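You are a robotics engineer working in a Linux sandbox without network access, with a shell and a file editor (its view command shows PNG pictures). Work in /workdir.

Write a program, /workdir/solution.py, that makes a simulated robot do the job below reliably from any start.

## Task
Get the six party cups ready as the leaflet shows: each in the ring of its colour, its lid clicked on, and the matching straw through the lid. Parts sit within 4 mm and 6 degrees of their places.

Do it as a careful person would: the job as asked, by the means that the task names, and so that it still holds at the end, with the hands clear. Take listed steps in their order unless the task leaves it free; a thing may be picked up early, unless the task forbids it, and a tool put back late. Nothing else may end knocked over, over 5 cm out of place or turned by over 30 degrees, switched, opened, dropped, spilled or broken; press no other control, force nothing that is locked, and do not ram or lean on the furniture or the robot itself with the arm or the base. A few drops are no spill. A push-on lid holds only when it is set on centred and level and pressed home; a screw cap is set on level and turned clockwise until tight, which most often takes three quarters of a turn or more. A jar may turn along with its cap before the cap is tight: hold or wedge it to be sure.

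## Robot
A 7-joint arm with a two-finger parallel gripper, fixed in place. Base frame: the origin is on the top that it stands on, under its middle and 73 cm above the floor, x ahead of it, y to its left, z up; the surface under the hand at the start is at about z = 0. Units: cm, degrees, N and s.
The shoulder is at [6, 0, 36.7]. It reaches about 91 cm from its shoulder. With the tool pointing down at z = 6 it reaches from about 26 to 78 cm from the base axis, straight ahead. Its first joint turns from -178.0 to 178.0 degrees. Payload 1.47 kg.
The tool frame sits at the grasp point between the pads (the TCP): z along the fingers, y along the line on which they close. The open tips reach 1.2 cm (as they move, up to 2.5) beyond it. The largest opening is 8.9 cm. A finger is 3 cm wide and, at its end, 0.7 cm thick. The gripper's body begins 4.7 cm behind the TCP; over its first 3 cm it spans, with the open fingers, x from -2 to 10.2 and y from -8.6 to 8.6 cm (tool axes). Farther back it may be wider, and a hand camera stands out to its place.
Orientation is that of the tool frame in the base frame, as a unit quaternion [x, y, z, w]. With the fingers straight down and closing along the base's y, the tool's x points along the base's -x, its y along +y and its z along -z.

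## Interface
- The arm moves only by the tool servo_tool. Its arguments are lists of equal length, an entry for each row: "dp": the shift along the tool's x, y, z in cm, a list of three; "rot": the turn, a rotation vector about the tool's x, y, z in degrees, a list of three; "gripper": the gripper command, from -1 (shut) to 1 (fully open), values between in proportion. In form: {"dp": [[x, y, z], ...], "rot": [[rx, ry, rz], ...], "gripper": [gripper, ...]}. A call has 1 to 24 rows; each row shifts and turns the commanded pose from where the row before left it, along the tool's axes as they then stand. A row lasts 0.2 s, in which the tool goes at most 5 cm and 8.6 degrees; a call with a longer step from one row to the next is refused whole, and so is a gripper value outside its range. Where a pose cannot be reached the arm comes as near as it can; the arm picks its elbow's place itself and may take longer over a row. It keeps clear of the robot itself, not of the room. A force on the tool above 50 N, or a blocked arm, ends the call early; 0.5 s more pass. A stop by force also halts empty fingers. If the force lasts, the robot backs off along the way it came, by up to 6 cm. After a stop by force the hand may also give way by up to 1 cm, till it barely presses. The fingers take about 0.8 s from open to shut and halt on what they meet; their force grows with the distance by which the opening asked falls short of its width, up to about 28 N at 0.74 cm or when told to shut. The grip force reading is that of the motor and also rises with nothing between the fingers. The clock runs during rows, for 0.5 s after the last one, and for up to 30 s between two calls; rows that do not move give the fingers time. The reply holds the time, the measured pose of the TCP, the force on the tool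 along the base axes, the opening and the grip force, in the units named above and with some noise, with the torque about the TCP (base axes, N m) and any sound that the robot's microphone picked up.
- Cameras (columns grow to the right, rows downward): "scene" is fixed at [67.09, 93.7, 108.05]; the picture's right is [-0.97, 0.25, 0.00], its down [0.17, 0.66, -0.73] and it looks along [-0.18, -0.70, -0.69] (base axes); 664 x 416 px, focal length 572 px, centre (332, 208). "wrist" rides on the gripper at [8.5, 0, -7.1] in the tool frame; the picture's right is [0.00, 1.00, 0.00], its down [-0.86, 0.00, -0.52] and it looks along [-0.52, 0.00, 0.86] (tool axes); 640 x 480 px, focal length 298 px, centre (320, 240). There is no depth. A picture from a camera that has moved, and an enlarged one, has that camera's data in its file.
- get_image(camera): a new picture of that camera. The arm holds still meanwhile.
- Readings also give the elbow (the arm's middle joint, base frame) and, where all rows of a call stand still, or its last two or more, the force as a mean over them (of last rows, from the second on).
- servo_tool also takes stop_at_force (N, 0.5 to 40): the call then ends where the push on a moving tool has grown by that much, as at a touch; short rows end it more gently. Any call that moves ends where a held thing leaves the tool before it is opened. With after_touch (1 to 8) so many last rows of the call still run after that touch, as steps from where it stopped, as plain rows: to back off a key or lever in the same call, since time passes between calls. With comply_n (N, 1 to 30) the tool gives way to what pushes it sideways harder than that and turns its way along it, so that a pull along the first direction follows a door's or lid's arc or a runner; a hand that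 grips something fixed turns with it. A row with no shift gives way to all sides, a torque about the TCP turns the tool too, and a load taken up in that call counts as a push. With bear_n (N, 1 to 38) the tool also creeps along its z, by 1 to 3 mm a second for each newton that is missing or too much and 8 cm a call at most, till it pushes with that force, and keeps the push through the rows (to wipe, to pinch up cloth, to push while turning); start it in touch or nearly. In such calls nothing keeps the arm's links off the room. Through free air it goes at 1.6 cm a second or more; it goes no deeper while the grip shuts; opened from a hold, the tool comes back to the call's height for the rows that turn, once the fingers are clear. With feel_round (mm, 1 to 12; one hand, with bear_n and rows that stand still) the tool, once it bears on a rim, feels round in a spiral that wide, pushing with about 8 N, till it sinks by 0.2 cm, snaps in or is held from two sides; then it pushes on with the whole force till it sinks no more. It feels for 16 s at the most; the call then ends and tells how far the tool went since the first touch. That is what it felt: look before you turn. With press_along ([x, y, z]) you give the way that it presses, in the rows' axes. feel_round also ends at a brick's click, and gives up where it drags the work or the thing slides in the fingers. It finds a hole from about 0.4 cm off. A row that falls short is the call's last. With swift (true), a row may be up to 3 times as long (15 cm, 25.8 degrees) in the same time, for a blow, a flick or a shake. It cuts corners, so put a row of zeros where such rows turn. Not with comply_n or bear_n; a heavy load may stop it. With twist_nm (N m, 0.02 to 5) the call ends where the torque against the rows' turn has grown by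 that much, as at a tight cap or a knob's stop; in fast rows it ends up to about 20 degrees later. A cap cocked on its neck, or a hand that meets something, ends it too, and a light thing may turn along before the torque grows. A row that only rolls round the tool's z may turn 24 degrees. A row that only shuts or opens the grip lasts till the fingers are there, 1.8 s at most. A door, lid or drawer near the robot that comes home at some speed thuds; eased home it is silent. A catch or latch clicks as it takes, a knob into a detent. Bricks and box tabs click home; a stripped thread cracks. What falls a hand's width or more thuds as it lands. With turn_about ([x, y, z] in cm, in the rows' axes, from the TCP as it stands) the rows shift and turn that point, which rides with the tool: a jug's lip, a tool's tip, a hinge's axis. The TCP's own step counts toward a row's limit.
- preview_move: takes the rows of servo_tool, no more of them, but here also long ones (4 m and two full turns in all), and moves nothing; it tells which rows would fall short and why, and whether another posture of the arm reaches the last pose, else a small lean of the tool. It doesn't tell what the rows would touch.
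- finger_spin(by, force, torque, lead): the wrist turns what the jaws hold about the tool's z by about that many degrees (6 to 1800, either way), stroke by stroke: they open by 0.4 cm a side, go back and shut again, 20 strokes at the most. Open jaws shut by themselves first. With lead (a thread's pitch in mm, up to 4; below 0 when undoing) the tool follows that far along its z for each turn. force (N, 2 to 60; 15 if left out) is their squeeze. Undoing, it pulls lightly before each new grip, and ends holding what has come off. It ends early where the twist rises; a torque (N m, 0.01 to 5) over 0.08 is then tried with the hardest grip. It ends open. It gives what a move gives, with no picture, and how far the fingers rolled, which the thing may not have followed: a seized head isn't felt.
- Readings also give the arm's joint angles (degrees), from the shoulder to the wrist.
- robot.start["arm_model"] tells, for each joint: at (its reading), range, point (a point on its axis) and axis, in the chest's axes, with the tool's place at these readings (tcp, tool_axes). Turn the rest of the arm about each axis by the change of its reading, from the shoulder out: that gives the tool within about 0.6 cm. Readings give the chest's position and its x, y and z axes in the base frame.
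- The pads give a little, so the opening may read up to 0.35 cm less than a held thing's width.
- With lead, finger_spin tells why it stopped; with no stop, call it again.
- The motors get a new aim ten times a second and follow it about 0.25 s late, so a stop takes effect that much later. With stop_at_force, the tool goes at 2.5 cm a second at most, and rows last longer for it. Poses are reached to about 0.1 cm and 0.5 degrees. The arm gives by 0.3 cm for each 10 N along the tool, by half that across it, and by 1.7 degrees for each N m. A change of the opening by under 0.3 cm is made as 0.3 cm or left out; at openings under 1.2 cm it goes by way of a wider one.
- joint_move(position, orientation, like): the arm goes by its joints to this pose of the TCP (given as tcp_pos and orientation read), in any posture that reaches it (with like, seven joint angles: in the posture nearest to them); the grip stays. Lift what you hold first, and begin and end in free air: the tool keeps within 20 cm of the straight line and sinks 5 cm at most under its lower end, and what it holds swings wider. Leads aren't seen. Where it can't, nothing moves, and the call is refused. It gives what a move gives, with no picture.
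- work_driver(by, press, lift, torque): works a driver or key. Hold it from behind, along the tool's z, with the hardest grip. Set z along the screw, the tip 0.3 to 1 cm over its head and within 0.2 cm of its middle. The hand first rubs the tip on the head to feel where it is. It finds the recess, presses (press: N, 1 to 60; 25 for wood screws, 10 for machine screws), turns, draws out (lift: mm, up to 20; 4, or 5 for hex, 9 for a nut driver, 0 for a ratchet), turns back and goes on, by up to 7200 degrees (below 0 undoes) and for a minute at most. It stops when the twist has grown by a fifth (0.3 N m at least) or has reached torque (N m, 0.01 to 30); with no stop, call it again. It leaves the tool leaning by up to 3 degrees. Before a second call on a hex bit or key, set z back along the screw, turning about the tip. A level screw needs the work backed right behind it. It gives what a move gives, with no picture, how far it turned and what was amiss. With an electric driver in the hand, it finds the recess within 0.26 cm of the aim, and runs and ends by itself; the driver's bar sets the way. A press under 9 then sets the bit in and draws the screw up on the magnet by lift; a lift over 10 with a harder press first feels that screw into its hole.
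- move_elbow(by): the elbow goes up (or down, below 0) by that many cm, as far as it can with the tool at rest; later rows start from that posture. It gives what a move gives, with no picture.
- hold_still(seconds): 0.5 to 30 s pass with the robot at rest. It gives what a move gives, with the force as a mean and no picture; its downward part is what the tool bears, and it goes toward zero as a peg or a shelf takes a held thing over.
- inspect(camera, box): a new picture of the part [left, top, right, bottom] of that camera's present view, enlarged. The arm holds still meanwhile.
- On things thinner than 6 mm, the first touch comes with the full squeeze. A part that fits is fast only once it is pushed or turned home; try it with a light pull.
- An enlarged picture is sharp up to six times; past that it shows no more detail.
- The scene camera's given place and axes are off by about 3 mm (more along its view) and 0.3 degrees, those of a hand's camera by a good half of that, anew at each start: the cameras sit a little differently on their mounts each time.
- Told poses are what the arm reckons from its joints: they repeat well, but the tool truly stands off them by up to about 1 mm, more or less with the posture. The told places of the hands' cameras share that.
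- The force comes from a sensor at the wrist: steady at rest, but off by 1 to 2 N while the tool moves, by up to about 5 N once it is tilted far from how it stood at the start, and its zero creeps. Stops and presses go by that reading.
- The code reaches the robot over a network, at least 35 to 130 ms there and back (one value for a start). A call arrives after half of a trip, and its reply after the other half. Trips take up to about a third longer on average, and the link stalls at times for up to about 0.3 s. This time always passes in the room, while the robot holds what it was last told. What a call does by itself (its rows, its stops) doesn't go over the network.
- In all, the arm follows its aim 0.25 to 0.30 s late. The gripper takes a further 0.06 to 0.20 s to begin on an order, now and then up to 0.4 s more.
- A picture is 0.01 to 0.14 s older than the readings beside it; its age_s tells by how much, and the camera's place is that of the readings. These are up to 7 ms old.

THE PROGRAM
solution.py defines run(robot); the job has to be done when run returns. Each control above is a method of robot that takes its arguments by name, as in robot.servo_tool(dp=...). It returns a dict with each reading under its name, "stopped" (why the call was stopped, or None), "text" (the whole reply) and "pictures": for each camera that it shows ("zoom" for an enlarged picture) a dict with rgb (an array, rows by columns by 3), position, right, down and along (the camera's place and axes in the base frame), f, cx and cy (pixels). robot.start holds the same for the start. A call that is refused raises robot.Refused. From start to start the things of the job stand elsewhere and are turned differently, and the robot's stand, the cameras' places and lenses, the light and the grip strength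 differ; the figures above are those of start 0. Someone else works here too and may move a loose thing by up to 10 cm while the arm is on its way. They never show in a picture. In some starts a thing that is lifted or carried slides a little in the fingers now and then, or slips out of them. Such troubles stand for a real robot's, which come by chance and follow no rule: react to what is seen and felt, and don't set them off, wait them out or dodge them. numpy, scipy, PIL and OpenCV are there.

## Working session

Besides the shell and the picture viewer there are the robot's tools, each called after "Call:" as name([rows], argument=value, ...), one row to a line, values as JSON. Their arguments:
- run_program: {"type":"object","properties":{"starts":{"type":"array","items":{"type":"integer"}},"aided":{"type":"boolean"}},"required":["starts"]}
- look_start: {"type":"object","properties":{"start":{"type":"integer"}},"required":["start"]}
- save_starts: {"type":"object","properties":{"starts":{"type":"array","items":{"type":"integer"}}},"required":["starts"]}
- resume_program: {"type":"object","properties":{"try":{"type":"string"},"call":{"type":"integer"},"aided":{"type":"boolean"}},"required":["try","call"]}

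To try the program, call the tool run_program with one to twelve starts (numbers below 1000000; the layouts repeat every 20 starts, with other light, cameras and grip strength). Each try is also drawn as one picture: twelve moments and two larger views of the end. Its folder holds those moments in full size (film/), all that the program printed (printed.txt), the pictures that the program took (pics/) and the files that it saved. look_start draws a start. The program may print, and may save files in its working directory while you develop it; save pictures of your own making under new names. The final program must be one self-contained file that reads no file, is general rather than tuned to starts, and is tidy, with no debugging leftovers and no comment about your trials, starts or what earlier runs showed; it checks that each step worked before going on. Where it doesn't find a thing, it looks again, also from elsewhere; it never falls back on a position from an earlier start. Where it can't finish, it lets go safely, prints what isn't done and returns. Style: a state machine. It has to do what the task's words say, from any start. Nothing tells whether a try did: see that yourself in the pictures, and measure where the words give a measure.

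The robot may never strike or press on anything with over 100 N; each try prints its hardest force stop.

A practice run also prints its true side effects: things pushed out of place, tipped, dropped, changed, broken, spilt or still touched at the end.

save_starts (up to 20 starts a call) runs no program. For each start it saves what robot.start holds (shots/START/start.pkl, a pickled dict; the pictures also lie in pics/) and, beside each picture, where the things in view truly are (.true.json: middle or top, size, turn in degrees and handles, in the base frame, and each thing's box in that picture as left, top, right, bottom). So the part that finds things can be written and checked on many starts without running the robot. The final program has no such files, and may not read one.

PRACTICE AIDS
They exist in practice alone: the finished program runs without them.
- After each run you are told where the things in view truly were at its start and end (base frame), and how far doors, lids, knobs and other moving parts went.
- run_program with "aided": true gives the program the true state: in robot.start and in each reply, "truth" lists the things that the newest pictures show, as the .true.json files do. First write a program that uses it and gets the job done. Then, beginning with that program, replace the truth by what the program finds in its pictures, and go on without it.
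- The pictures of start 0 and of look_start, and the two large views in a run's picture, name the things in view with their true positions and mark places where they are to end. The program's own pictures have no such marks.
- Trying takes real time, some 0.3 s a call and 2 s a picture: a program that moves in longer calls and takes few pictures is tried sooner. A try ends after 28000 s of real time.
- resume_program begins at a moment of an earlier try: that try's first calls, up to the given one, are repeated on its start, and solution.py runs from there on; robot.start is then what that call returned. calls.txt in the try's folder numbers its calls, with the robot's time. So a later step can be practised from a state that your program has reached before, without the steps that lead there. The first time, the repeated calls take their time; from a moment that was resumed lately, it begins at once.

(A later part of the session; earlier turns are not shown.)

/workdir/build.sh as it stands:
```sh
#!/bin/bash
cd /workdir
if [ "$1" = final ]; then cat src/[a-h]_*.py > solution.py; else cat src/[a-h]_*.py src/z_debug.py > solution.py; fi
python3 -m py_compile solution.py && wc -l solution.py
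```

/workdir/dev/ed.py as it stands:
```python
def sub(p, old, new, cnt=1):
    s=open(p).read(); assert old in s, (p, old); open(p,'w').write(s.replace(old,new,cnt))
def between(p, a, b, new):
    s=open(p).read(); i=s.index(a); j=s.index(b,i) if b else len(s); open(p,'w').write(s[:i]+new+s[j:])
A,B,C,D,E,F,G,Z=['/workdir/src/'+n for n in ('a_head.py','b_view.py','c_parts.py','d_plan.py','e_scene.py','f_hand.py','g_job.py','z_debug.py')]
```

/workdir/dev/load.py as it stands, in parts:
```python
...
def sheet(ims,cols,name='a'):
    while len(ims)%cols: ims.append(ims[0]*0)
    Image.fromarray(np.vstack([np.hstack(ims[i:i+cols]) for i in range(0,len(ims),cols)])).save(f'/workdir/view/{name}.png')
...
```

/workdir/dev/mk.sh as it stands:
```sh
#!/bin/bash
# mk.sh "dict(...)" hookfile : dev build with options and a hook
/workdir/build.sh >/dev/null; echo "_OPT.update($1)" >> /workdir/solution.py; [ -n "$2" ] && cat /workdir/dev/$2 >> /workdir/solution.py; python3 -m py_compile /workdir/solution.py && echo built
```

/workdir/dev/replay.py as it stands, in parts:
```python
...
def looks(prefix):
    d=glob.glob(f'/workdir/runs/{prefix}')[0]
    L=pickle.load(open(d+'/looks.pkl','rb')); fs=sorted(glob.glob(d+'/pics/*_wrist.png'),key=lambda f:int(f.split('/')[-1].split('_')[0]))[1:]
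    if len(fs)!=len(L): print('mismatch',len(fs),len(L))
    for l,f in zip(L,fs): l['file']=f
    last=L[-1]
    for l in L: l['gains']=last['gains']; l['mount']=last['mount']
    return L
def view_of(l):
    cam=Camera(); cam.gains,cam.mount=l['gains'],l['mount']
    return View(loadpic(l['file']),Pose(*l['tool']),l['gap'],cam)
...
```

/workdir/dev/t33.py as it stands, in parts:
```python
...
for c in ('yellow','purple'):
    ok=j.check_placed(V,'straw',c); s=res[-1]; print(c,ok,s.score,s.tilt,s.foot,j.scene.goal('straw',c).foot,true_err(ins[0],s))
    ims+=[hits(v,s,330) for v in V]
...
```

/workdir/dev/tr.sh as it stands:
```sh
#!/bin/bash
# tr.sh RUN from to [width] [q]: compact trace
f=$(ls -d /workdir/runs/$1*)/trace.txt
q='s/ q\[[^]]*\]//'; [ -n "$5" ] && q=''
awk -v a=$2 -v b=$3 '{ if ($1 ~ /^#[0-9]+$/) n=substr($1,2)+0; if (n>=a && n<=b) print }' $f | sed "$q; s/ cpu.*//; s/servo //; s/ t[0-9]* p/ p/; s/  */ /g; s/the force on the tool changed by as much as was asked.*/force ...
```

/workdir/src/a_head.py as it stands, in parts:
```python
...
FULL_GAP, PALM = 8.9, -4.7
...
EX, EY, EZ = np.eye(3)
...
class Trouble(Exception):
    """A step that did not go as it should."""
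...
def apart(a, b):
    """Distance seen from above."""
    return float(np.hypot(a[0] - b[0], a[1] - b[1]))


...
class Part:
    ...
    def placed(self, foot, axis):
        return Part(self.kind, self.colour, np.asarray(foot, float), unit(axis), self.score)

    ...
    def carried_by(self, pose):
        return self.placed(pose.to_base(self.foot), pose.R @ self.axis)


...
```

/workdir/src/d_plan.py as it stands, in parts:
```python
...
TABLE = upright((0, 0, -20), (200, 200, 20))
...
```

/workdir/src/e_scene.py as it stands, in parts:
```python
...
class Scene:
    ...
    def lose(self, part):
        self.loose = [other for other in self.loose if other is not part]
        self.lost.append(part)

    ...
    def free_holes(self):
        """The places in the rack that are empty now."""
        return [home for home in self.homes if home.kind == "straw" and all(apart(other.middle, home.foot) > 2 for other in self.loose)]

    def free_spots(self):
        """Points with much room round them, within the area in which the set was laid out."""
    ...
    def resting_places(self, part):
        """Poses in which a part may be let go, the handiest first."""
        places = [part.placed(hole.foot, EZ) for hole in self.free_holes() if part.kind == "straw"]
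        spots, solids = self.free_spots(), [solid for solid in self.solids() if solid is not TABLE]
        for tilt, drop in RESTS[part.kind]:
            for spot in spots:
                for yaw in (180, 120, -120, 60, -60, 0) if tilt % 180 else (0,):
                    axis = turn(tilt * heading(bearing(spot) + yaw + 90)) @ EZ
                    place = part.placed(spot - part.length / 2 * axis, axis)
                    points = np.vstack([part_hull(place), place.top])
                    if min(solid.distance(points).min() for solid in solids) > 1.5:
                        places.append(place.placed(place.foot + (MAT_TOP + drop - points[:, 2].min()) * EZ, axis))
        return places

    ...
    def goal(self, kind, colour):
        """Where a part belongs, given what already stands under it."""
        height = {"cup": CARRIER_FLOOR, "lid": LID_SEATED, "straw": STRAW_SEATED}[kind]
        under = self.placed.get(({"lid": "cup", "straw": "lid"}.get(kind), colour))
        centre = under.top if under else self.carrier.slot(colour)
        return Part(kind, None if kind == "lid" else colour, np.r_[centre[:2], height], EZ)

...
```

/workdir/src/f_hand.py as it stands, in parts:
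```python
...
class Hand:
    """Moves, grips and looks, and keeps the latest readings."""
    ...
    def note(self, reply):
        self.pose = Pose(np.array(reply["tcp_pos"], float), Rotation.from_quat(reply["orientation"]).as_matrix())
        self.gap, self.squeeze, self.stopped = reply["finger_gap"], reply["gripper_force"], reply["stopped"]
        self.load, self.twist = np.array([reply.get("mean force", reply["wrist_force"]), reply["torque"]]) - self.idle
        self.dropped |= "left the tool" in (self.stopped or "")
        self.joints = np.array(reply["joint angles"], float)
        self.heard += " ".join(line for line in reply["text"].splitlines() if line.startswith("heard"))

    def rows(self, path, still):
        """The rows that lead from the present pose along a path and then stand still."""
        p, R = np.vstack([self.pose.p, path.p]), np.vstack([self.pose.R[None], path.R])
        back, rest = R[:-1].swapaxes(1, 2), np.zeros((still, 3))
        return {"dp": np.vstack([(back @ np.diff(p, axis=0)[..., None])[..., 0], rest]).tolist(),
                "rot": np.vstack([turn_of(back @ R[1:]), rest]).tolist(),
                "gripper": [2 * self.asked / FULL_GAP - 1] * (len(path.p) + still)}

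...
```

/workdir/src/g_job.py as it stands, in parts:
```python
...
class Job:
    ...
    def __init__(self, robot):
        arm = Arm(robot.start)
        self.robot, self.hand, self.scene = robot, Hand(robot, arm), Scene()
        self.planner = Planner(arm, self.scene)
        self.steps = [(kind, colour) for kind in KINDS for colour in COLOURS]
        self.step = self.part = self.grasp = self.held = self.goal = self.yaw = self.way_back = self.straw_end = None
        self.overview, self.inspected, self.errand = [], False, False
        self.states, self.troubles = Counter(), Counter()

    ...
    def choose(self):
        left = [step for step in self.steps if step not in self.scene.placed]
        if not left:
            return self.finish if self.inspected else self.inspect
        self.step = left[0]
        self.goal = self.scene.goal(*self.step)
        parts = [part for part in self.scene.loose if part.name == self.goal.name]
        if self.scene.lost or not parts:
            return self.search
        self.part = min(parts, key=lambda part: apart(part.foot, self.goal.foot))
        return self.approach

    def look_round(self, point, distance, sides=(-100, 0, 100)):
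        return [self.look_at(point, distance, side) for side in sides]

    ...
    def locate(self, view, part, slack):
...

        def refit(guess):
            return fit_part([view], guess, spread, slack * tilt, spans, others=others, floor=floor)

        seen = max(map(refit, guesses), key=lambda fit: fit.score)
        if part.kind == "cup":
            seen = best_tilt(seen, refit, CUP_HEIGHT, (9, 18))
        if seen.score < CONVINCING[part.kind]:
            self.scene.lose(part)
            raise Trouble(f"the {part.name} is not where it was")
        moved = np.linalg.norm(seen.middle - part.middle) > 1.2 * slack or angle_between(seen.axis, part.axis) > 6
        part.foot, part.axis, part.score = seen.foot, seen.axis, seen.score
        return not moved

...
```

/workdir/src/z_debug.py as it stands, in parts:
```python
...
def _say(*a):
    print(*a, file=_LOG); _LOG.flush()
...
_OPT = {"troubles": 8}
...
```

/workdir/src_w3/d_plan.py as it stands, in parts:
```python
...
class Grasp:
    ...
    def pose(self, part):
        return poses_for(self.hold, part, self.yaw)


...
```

```bash
cd /workdir/dev; cat > hook_drop.py <<'E'
def _hooks(job):
    rng = np.random.default_rng(int(abs(job.hand.behind_eye.p[0] * 1e3 + job.hand.pose.p[0] * 1e3)) + _OPT.get("seed", 0)); old = Hand.servo; done = set(); left = {}
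    def servo(self, path, still=1, **options):
        if job.held and not options and not job.errand and len(path.p) > 2 and job.held.kind in _OPT["drop"] and job.step not in done and _G.get("state") in ("take", "carry", "line_up"):
            left.setdefault(job.step, rng.uniform(*_OPT.get("range", (3, 28))))
            gone = np.cumsum(np.linalg.norm(np.diff(np.vstack([self.pose.p, path.p]), axis=0), axis=1))
            if gone[-1] > left[job.step]:
                done.add(job.step); k = int(np.argmax(gone > left[job.step])); rows = self.rows(path[:k + 3], 1)
                rows["gripper"][k:] = [2 * (self.width + 1.2) / FULL_GAP - 1] * (len(rows["gripper"]) - k)
                self.note(self.robot.servo_tool(**rows)); _say("   DROP", job.step, _G["state"], "from", job.held.carried_by(path[k]).foot)
                self.robot.hold_still(seconds=1.5); old(self, self.pose[None], 0); self.stopped, self.dropped = "injected", True
                return
            left[job.step] -= gone[-1]
        return old(self, path, still, **options)
    Hand.servo = servo
E
python3 resume.py 025_start213 lid green 'dict(troubles=25,drop=("straw",))' hook_drop.py; grep -n "left the tool" -r ../runs/02[45]*/trace.txt | cut -c1-260
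```

```text
resume 025_start213 call 383
../runs/024_start204/trace.txt:69:   #54 servo n13 t90 p[13.34 34.37 16.06] F[-0.5 -0.5 -0.2] g5.24/0.0 q[ 51   2  32 145 -19  44  26] stopped in row 1: the held thing left the tool; the commanded pose is now the measured one
../runs/024_start204/trace.txt:70:!! trouble the move was stopped: stopped in row 1: the held thing left the tool; the commanded pose is now the measured one
../runs/025_start218/trace.txt:276:   #194 servo n6 t299 p[ 32.37 -48.63  10.86] F[0.1 0.  0.9] g0.00/22.6 q[-52  34 -10 108   8  38  -8] stopped in row 5: the held thing left the tool; the commanded pose is now the measured one
../runs/025_start218/trace.txt:277:!! trouble the move was stopped: stopped in row 5: the held thing left the tool; the commanded pose is now the measured one
../runs/025_start218/trace.txt:522:   #372 servo n13 t550 p[ 22.14 -58.02  21.7 ] F[0.3 0.4 1. ] g0.00/15.5 q[-73  29  -2  97   3  50 -23] heard: thud | stopped in row 9: the held thing left the tool; the commanded pose is now the measured one
../runs/025_start218/trace.txt:523:!! trouble the move was stopped: stopped in row 9: the held thing left the tool; the commanded pose is now the measured one
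../runs/025_start219/trace.txt:100:   #75 servo n12 t119 p[66.99 28.94 20.86] F[-0.1 -0.1  0. ] g5.27/0.1 q[  16   48   18   68  -18   65 -100] heard: thud | stopped in row 4: the held thing left the tool; the commanded pose is now the measured one
../runs/025_start219/trace.txt:101:!! trouble the move was stopped: stopped in row 4: the held thing left the tool; the commanded pose is now the measured one
```

Call:
resume_program(try="025_start213", call=383, aided=true)

```text
start 213: the program ran to its end; ended at 1416 s after 471 calls; force stops 0; side effects: none; picture: runs/028_start213/film.png
truly, at the start (base frame, cm): cup carrier middle [33.1, 12.4, 2.9], turned -91.0 degrees; party cup middle [17.9, 51.7, 4.9], turned 62.0 degrees; party straw middle [39.8, -16.8, 8.1], turned -94.0 degrees; party cup middle [24.7, 43.2, 4.9], turned -8.0 degrees; party straw middle [38.8, -29.9, 8.1], turned -94.0 degrees; party cup middle [31.5, 34.2, 4.9], turned -162.0 degrees; party straw middle [40.5, -8.0, 8.1], turned -94.0 degrees; party cup middle [18.4, 32.2, 4.9], turned 58.0 degrees; party straw middle [39.1, -25.5, 8.1], turned -94.0 degrees; party cup middle [41.4, 56.1, 4.9], turned -117.0 degrees; party straw middle [40.1, -12.4, 8.1], turned -94.0 degrees; party cup middle [38.8, 43.2, 4.9], turned 16.0 degrees; party straw middle [39.5, -21.2, 8.1], turned -94.0 degrees; cup lid middle [18.4, -7.9, 1.7], turned -94.0 degrees; cup lid middle [17.7, -17.3, 1.7], turned -94.0 degrees; cup lid middle [33.0, -9.0, 1.7], turned 35.0 degrees
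truly, at the end (base frame, cm): cup carrier middle [33.1, 12.4, 2.9], turned -91.0 degrees; party cup middle [37.4, 20.7, 6.5], turned 41.0 degrees; party straw middle [37.2, 22.3, 9.5], turned 92.0 degrees; party cup middle [37.4, 12.4, 6.5], turned -21.0 degrees; party straw middle [38.8, 11.7, 9.5], turned -18.0 degrees; party cup middle [37.1, 4.2, 6.5], turned 148.0 degrees; party straw middle [31.0, -4.6, 1.0], turned 100.0 degrees; party cup middle [29.1, 20.8, 6.5], turned 36.0 degrees; party straw middle [39.1, -25.5, 8.1], turned -94.0 degrees; party cup middle [28.8, 12.5, 6.5], turned 158.0 degrees; party straw middle [40.1, -12.4, 8.1], turned -94.0 degrees; party cup middle [28.7, 4.4, 6.5], turned -28.0 degrees; party straw middle [39.5, -21.2, 8.1], turned -93.0 degrees; cup lid middle [18.4, -7.9, 1.7], turned -94.0 degrees; cup lid middle [17.7, -17.3, 1.7], turned -94.0 degrees; cup lid middle [17.0, -26.6, 1.7], turned -94.0 degrees
stopped by the trouble limit
```

```bash
cd /workdir; python3 dev/drops.py 028 900; dev/tr.sh 028_start213 0 9999 150 | grep -vE " n1 p|^ #[0-9]+ (n|move_)[0-9 ]" | grep -v "^== \(choose\|recover\)" | sed "s/('straw', //" | head -90
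```

```text
028_start213 cpu 186 | stopped by the trouble limit
  yellow straw  #398 DROP z17, found z1 t89 s0.95 e0.1/t90, E-75g/8, #422!fingers met something at straw, E-75g/9, #428!fingers met something at straw, E-75g/9, #434!fingers met something at straw, E-90g/9, #442!fingers met something at straw, E-75g/9, #450!fingers met something at straw, E-75g/9, #456!fingers met something at straw, E-75g/9, #462!fingers met something at straw, E-75g/9, #468!fingers met something at straw, E-75g/9, #474!fingers met something at straw, E-75g/9, #480!fingers met something at straw, E-75g/9, #486!fingers met something at straw, E-75g/8, #492!fingers met something at straw, E-75g/9, #498!fingers met something at straw, == GIVE_UP (
  orange straw  #512 DROP z20, found z0 t88 s0.84 e0.1/t92, E-75g/3, put t0, found z4 t74 s0.97 e0.1/t75, E-75/3, #597!arm cannot follow route, put t55, found z1 t91 s0.78 e0.1/t90, G-35g/4, OK
  red straw     #678 DROP z23, found z0 t90 s0.99 e0.1/t90, G-20g/5, #720!straw has swung in fingers, #728!straw has swung in fingers, put t0, found z0 t72 s0.98 e0.0/t73, E-90g/2, put t55, found z1 t90 s0.98 e0.1/t90, G-35g/4, #814!straw has swung in fingers, OK
  purple straw  #848 DROP z7
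== approach 'yellow')
 locate yellow straw [40.47 -8.07 0.6 ] tilt 0.1 s0.75 err [-0.03 -0.05 0. ] tt 0 True
 grasp yellow straw lean 0 at 14.2 grounded False errand False cost 0.29
== take 'yellow')
 locate yellow straw [40.49 -8.01 0.6 ] tilt 0.2 s0.79 err [-0. 0.02 0. ] tt 0 True
== carry 'yellow')
 DROP 'yellow') carry from [36.73 1.53 16.99]
 #399 hold_ n0 p[35.41 3.48 33.33] F[ 0.2 -0.1 -0.2] g2.04/0.0 
!! trouble the move was stopped: injected
!! trouble the yellow straw has left the fingers
== search 'yellow')
 found yellow straw [23.58 -5.85 0.93] tilt 88.7 s0.95 [1. 0.08 0.02] err [-0.05 0.03 0.11] tt 90
== approach 'yellow')
 locate yellow straw [23.63 -5.87 1.17] tilt 91.0 s1.00 err [ 0. -0.01 0.04] tt 90 True
 grasp yellow straw lean -75 at 7.0 grounded True errand True cost 7.86
== take 'yellow')
!! trouble the fingers met something at the yellow straw
== approach 'yellow')
 locate yellow straw [23.61 -5.84 1.18] tilt 91.1 s0.99 err [-0.01 0.02 0.03] tt 90 True
 grasp yellow straw lean -75 at 7.0 grounded True errand True cost 8.71
== take 'yellow')
!! trouble the fingers met something at the yellow straw
== approach 'yellow')
 locate yellow straw [23.65 -5.85 1.19] tilt 91.3 s1.00 err [0.03 0.02 0.03] tt 90 True
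 grasp yellow straw lean -75 at 7.0 grounded True errand True cost 8.87
== take 'yellow')
!! trouble the fingers met something at the yellow straw
== approach 'yellow')
 locate yellow straw [38.48 -4.73 1.09] tilt 90.7 s1.00 err [-0.1 0.04 -0.01] tt 90 True
 grasp yellow straw lean -90 at 6.3 grounded True errand True cost 8.89
== take 'yellow')
!! trouble the fingers met something at the yellow straw
== approach 'yellow')
 locate yellow straw [23.59 -5.82 0.93] tilt 89.9 s0.99 err [-0.03 0.03 -0.06] tt 90 True
 grasp yellow straw lean -75 at 10.0 grounded True errand True cost 8.75
== take 'yellow')
!! trouble the fingers met something at the yellow straw
== approach 'yellow')
 locate yellow straw [23.62 -5.82 0.95] tilt 90.1 s1.00 err [ 0. 0.03 -0.06] tt 90 True
 grasp yellow straw lean -75 at 7.0 grounded True errand True cost 8.73
== take 'yellow')
!! trouble the fingers met something at the yellow straw
== approach 'yellow')
 locate yellow straw [23.64 -5.83 0.94] tilt 90.0 s1.00 err [ 0.02 0.01 -0.06] tt 90 True
 grasp yellow straw lean -75 at 7.0 grounded True errand True cost 9.24
== take 'yellow')
!! trouble the fingers met something at the yellow straw
== approach 'yellow')
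 locate yellow straw [23.58 -5.82 0.96] tilt 90.2 s1.00 err [-0.04 0.02 -0.07] tt 90 True
 grasp yellow straw lean -75 at 10.0 grounded True errand True cost 8.75
== take 'yellow')
!! trouble the fingers met something at the yellow straw
== approach 'yellow')
 locate yellow straw [23.61 -5.83 0.95] tilt 90.0 s0.99 err [-0.01 0.01 -0.05] tt 90 True
 grasp yellow straw lean -75 at 10.0 grounded True errand True cost 8.89
== take 'yellow')
!! trouble the fingers met something at the yellow straw
== approach 'yellow')
 locate yellow straw [23.6 -5.82 0.96] tilt 90.0 s0.99 err [-0.02 0.02 -0.05] tt 90 True
 grasp yellow straw lean -75 at 10.0 grounded True errand True cost 9.20
== take 'yellow')
!! trouble the fingers met something at the yellow straw
== approach 'yellow')
 locate yellow straw [23.59 -5.83 0.97] tilt 90.0 s0.99 err [-0.03 0.01 -0.04] tt 90 True
 grasp yellow straw lean -75 at 10.0 grounded True errand True cost 8.73
== take 'yellow')
!! trouble the fingers met something at the yellow straw
== approach 'yellow')
 locate yellow straw [23.63 -5.82 0.98] tilt 90.2 s1.00 err [ 0.01 0.02 -0.04] tt 90 True
 grasp yellow straw lean -75 at 7.0 grounded True errand True cost 8.44
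== take 'yellow')
!! trouble the fingers met something at the yellow straw
== approach 'yellow')
 locate yellow straw [23.62 -5.81 0.99] tilt 90.3 s1.00 err [-0. 0.03 -0.04] tt 90 True
 grasp yellow straw lean -75 at 7.0 grounded True errand True cost 8.64
== take 'yellow')
!! trouble the fingers met something at the yellow straw
== give_up 'yellow')
== approach 'orange')
 locate orange straw [ 38.82 -29.96 0.6 ] tilt 0.2 s0.80 err [ 0.01 -0.04 0. ] tt 0 True
 grasp orange straw lean 0 at 14.2 grounded False errand False cost 0.26
== take 'orange')
 locate orange straw [ 38.79 -29.91 0.6 ] tilt 0.1 s1.00 err [-0.03 0. 0. ] tt 0 True
== carry 'orange')
 DROP 'orange') carry from [ 41.18 -25.11 19.6 ]
 #513 hold_ n0 p[ 43.03 -18.33 33.72] F[ 0. 0. -0.3] g1.96/0.2 
!! trouble the move was stopped: injected
!! trouble the orange straw has left the fingers
== search 'orange')
 found orange straw [ 50.7 -14.52 0.45] tilt 88.4 s0.84 [-0.62 -0.78 0.03] err [-0.08 0.01 -0.05] tt 92
```

```bash
cd /workdir; dev/tr.sh 028_start213 412 430 190; dev/tr.sh 028_start213 540 600 150 | grep -v " n1 p" | tail -42; cd dev; cat > t43.py <<'E'
from replay import *
import sys
L=looks(sys.argv[1]); want=[int(a) for a in sys.argv[2:]]
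ims=[]
for n in want:
    l=min(L,key=lambda l:abs(l['n']-n)); im=np.ascontiguousarray(np.uint8(np.clip(view_of(l).rgb,0,1)**0.8*255)); cv2.putText(im,'%d %s'%(l['n'],l['state']),(5,18),0,0.6,(255,255,0),2)
    ims.append(cv2.resize(im,None,fx=0.75,fy=0.75,interpolation=cv2.INTER_AREA))
sheet(ims,3 if len(ims)>4 else 2)
E
python3 t43.py 028_start213 412 419 560 578 
```

```text
 #412 move_ n0 p[33.81 7.58 29.47] F[ 0.1 0.1 -0.2] g0.89/0.1 
 found yellow straw [23.58 -5.85 0.93] tilt 88.7 s0.95 [1. 0.08 0.02] err [-0.05 0.03 0.11] tt 90
== choose ('straw', 'yellow')
== approach ('straw', 'yellow')
 #415 n16 p[34.14 2.57 22.95] F[-0.1 0.3 -0.2] g2.55/0.2 
 #417 n15 p[33.59 -2.11 16.8 ] F[-0.1 0.4 -0.2] g2.55/0.0 
 #419 n15 p[32.3 -6.5 10.65] F[-0.1 0.1 -0.4] g2.55/0.1 
 locate yellow straw [23.63 -5.87 1.17] tilt 91.0 s1.00 err [ 0. -0.01 0.04] tt 90 True
 grasp yellow straw lean -75 at 7.0 grounded True errand True cost 7.86
== take ('straw', 'yellow')
 #421 n2 p[32.02 -6. 8.4 ] F[ 0.1 0.4 -0.1] g2.55/0.0 
 #422 n12 p[30.76 -5.8 4.56] F[-0.2 0.3 1.8] g2.55/0.0 stopped in row 12: force
!! trouble the fingers met something at the yellow straw
== recover ('straw', 'yellow')
 #423 n5 p[32.72 -6.37 10.57] F[0.1 0.3 0. ] g2.55/0.0 
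== choose ('straw', 'yellow')
== approach ('straw', 'yellow')
 #425 n2 p[32.89 -6.41 10.55] F[ 0.2 0.4 -0.2] g2.55/0.1 
 locate yellow straw [23.61 -5.84 1.18] tilt 91.1 s0.99 err [-0.01 0.02 0.03] tt 90 True
 grasp yellow straw lean -75 at 7.0 grounded True errand True cost 8.71
== take ('straw', 'yellow')
 #427 n2 p[31.95 -6.06 8.38] F[-0.2 0.3 0. ] g2.55/0.1 
 #428 n11 p[30.77 -5.73 4.54] F[-0.3 0.6 1.2] g2.55/0.1 stopped in row 10: force
!! trouble the fingers met something at the yellow straw
== recover ('straw', 'yellow')
 #429 n5 p[32.82 -6.47 10.49] F[-0.1 0.4 -0.3] g2.55/0.0 
== choose ('straw', 'yellow')
== approach ('straw', 'yellow')
 #547 n18 p[ 44.71 -12.48 37.09] F[-0.1 -0.9 -1.6] g0.78/0.7 
 #548 move_ n0 p[ 44.76 -12.49 37.11] F[-0.1 -0.8 -1.4] g0.78/0.0 
 #550 n17 p[38.4 -8.92 18.18] F[-0.9 -2. -2.6] g0.78/0.8 
 #551 move_ n0 p[38.4 -8.92 18.2 ] F[-0.5 -1.9 -2.4] g0.78/0.5 
 #552 n16 p[38.36 -8.86 13.09] F[-0.9 -2.4 -3. ] g0.78/1.0 stopped in row 13: force
 #554 n5 p[38.35 -8.9 20.58] F[-0.8 -2.3 -2.4] g2.55/0.0 
 put at orange straw [40.45 -7.9 0.6 ] tilt 0.0 s0.97 [0. 0. 1.]
== choose ('straw', 'orange')
== search ('straw', 'orange')
 #556 n18 p[ 38.35 -11.84 29.53] F[-0.4 0.3 -0.4] g2.55/0.1 
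 #557 move_ n0 p[ 38.37 -11.89 29.49] F[-0.2 0. -0.4] g2.55/0.1 
 #560 n18 p[44.76 -8.86 29.55] F[-0.2 0. -0.4] g2.55/0.1 
 #563 n15 p[41.36 -3.61 29.53] F[-0.4 0.3 -0.7] g2.55/0.0 
 #564 move_ n0 p[41.38 -3.61 29.52] F[-0.1 0.1 -0.6] g2.55/0.1 
 found orange straw [40.03 -7.79 4.2 ] tilt 74.5 s0.97 [0.96 0.04 0.27] err [0.05 0.02 0.01] tt 75
== choose ('straw', 'orange')
== approach ('straw', 'orange')
 #567 n19 p[44.44 -5.91 21.83] F[-0.2 0.1 -0.5] g2.55/0.1 
 #569 n19 p[47.35 -8.54 14.33] F[-0.1 0. -0.4] g2.55/0.0 
 #570 move_ n0 p[47.34 -8.55 14.34] F[ 0.2 0. -0.4] g2.55/0.1 
 locate orange straw [40.03 -7.85 4.24] tilt 74.9 s0.97 err [ 0.06 -0.02 -0.01] tt 75 True
 grasp orange straw lean -75 at 7.8 grounded False errand True cost 2.99
== take ('straw', 'orange')
 #572 n4 p[47.41 -8.13 11.22] F[-0.5 0. -0.7] g2.55/0.0 
 #573 n11 p[47.35 -7.55 6.85] F[-0.1 0. -0.7] g2.55/0.1 
 locate orange straw [40.01 -7.87 4.24] tilt 74.9 s0.81 err [ 0.05 -0.05 -0.01] tt 75 True
 #575 n2 p[47.43 -7.62 6.78] F[-0.2 0. -0.9] g2.55/0.0 
 #588 n6 p[47.42 -7.57 14.26] F[-0.3 0.3 -0.8] g0.67/1.3 
== put_down ('straw', 'orange')
 #590 n15 p[47.8 10.06 20.3 ] F[-0.2 0.5 -0.7] g0.67/1.0 
 #591 move_ n0 p[47.8 10.04 20.3 ] F[-0.3 0.7 -0.4] g0.67/1.0 
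 #593 n14 p[38.24 30.11 20.32] F[-0.5 1. -0.1] g0.67/1.7 
 #594 move_ n0 p[38.27 30.09 20.33] F[-0.3 1.1 0.1] g0.67/1.1 
 #595 preview would fall short: row 9, 10 (row 9: joint 1 at its end (1 is at the shoulder); short by 1.8 cm and 4.0 degrees; another posture of the a
 #596 move_ n0 p[38.27 30.09 20.3 ] F[-0.4 1.3 0.2] g0.67/1.3 
 #597 preview would fall short: row 9, 10 (row 9: joint 1 at its end (1 is at the shoulder); short by 1.8 cm and 4.0 degrees; another posture of the a
!! trouble the arm cannot follow the route
== recover ('straw', 'orange')
 #598 n4 p[38.31 30.08 23.25] F[-0.3 1.5 -0.1] g0.67/1.3 
 #599 n4 p[38.33 30.08 28.07] F[-0.3 1.5 -0.1] g0.67/1.5 
 #600 joint n0 p[33.85 25.85 39.95] F[-0.1 -0.1 -0.3] g0.67/0.8 
== put_down ('straw', 'orange')
```

View /workdir/view/a.png

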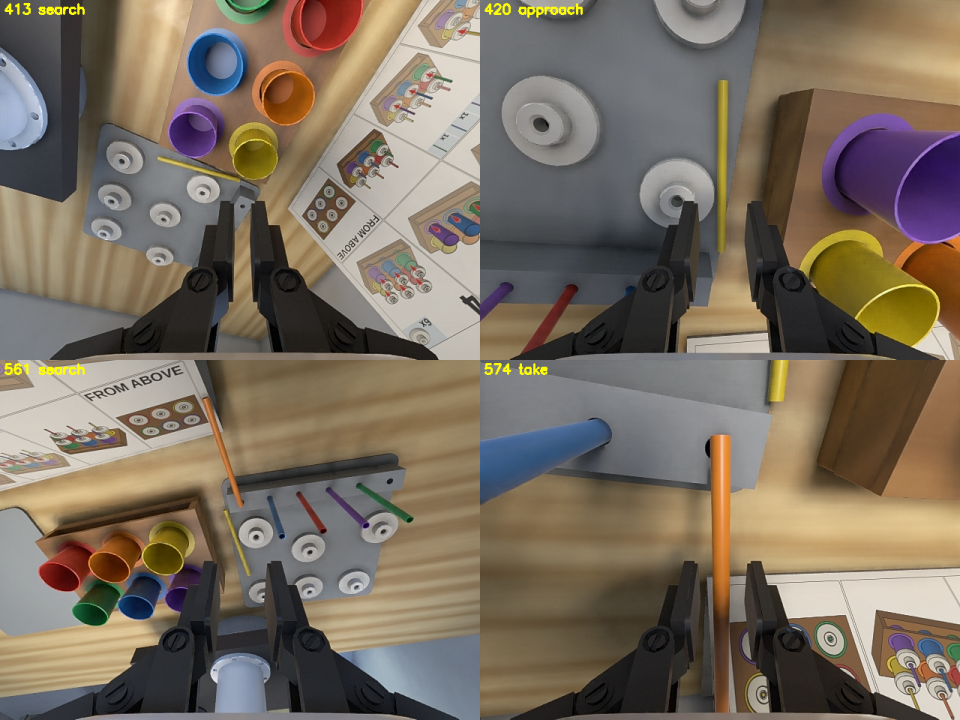

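```bash
cd /workdir; wc -l runs/025_start213/calls.txt; sed -n '1,3p;380,385p' runs/025_start213/calls.txt | cut -c1-160; tail -2 runs/025_start213/calls.txt | cut -c1-160; grep -n "== release" runs/025_start213/trace.txt | head -20; dev/tr.sh 025_start213 378 386; head -5 runs/028_start213/trace.txt | cut -c1-200
```

```text
572 runs/025_start213/calls.txt
1 2.0 s servo_tool
2 5.6 s joint_move
3 5.8 s preview_move
380 579.5 s servo_tool
381 580.8 s servo_tool
382 582.6 s servo_tool
383 582.7 s get_image
384 583.5 s preview_move
385 586.3 s servo_tool
571 884.1 s preview_move
572 888.0 s servo_tool
80:== release ('cup', 'yellow') cpu 24
114:== release ('cup', 'orange') cpu 29
148:== release ('cup', 'red') cpu 34
183:== release ('cup', 'purple') cpu 39
218:== release ('cup', 'blue') cpu 44
252:== release ('cup', 'green') cpu 50
300:== release ('lid', 'yellow') cpu 57
344:== release ('lid', 'orange') cpu 63
392:== release ('lid', 'red') cpu 69
439:== release ('lid', 'purple') cpu 74
486:== release ('lid', 'blue') cpu 80
532:== release ('lid', 'green') cpu 85
577:== release ('straw', 'yellow') cpu 89
625:== release ('straw', 'orange') cpu 95
669:== release ('straw', 'red') cpu 101
716:== release ('straw', 'purple') cpu 106
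758:== release ('straw', 'blue') cpu 112
804:== release ('straw', 'green') cpu 117
 #378 n4 p[29.23 20.91 13.88] F[-1.5 -1.3 11.5] g2.74/28.1 
 #379 n4 p[29.21 20.89 13.76] F[-2.7 -2.2 17.7] g2.74/28.2 heard: snap
 #380 n4 p[29.18 20.86 13.78] F[0.2 0.2 3.8] g2.74/27.8 
== release ('lid', 'green')
 #381 n1 p[29.1 20.81 13.67] F[0.1 0.3 1.3] g4.33/0.0 
 #382 n6 p[29.08 20.83 21.18] F[0.1 0. 0.4] g4.33/0.0 
 check_placed lid [29.04 20.77 10. ] tilt 0.4 s0.90 err [0.15 8.27 0.03] tt 0 True
== choose ('lid', 'green')
== approach ('straw', 'yellow')
 #385 n11 p[38.51 7.49 21.84] F[ 0. 0.2 -0.1] g2.63/0.1 
== choose None cpu 1
== approach ('straw', 'yellow') cpu 1
   #386 servo n11 t588 p[38.56  7.53 22.82] F[ 0.   0.4 -0.1] g2.55/0.0 q[ 11 -14   2 148   1  51  28] 
   #388 servo n10 t590 p[40.34 -7.93 22.31] F[ 0.1  0.2 -0.4] g2.55/0.1 q[ -6 -13  -7 149  -2  44  57] 
   #389 picture
```

```bash
cd /workdir/dev; cat > e3.py <<'E'
from ed import *
sub(E,"""        places = [part.placed(hole.foot, EZ) for hole in self.free_holes() if part.kind == "straw"]
        spots, solids = self.free_spots(), [solid for solid in self.solids() if solid is not TABLE]
""","""        places, spots, solids = [], self.free_spots(), [solid for solid in self.solids() if solid is not TABLE]
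""")
sub(G,"""        self.part = min(parts, key=lambda part: apart(part.foot, self.goal.foot))
""","""        self.part = min(parts, key=lambda part: (self.snagged(part), apart(part.foot, self.goal.foot)))
""")
sub(G,"""    def look_round(self""","""    def snagged(self, part):
        \"\"\"How often no grasp was found for a part that lay like this one.\"\"\"
        return sum(other.name == part.name and apart(other.middle, part.middle) < 2 for other in self.snags)

    def look_round(self""")
sub(G,"""            self.scene.lose(part)
            raise Trouble(f"there is no room to grasp the {part.name}")
""","""            if self.snagged(part) > 2:
                return self.give_up
            self.snags.append(part)
            self.scene.lose(part)
            raise Trouble(f"there is no room to grasp the {part.name}")
""")
sub(G,"self.overview, self.inspected, self.errand = [], False, False","self.overview, self.snags, self.inspected, self.errand = [], [], False, False")
E
python3 e3.py; ./mk.sh 'dict(troubles=20)'
```

```text
built
```

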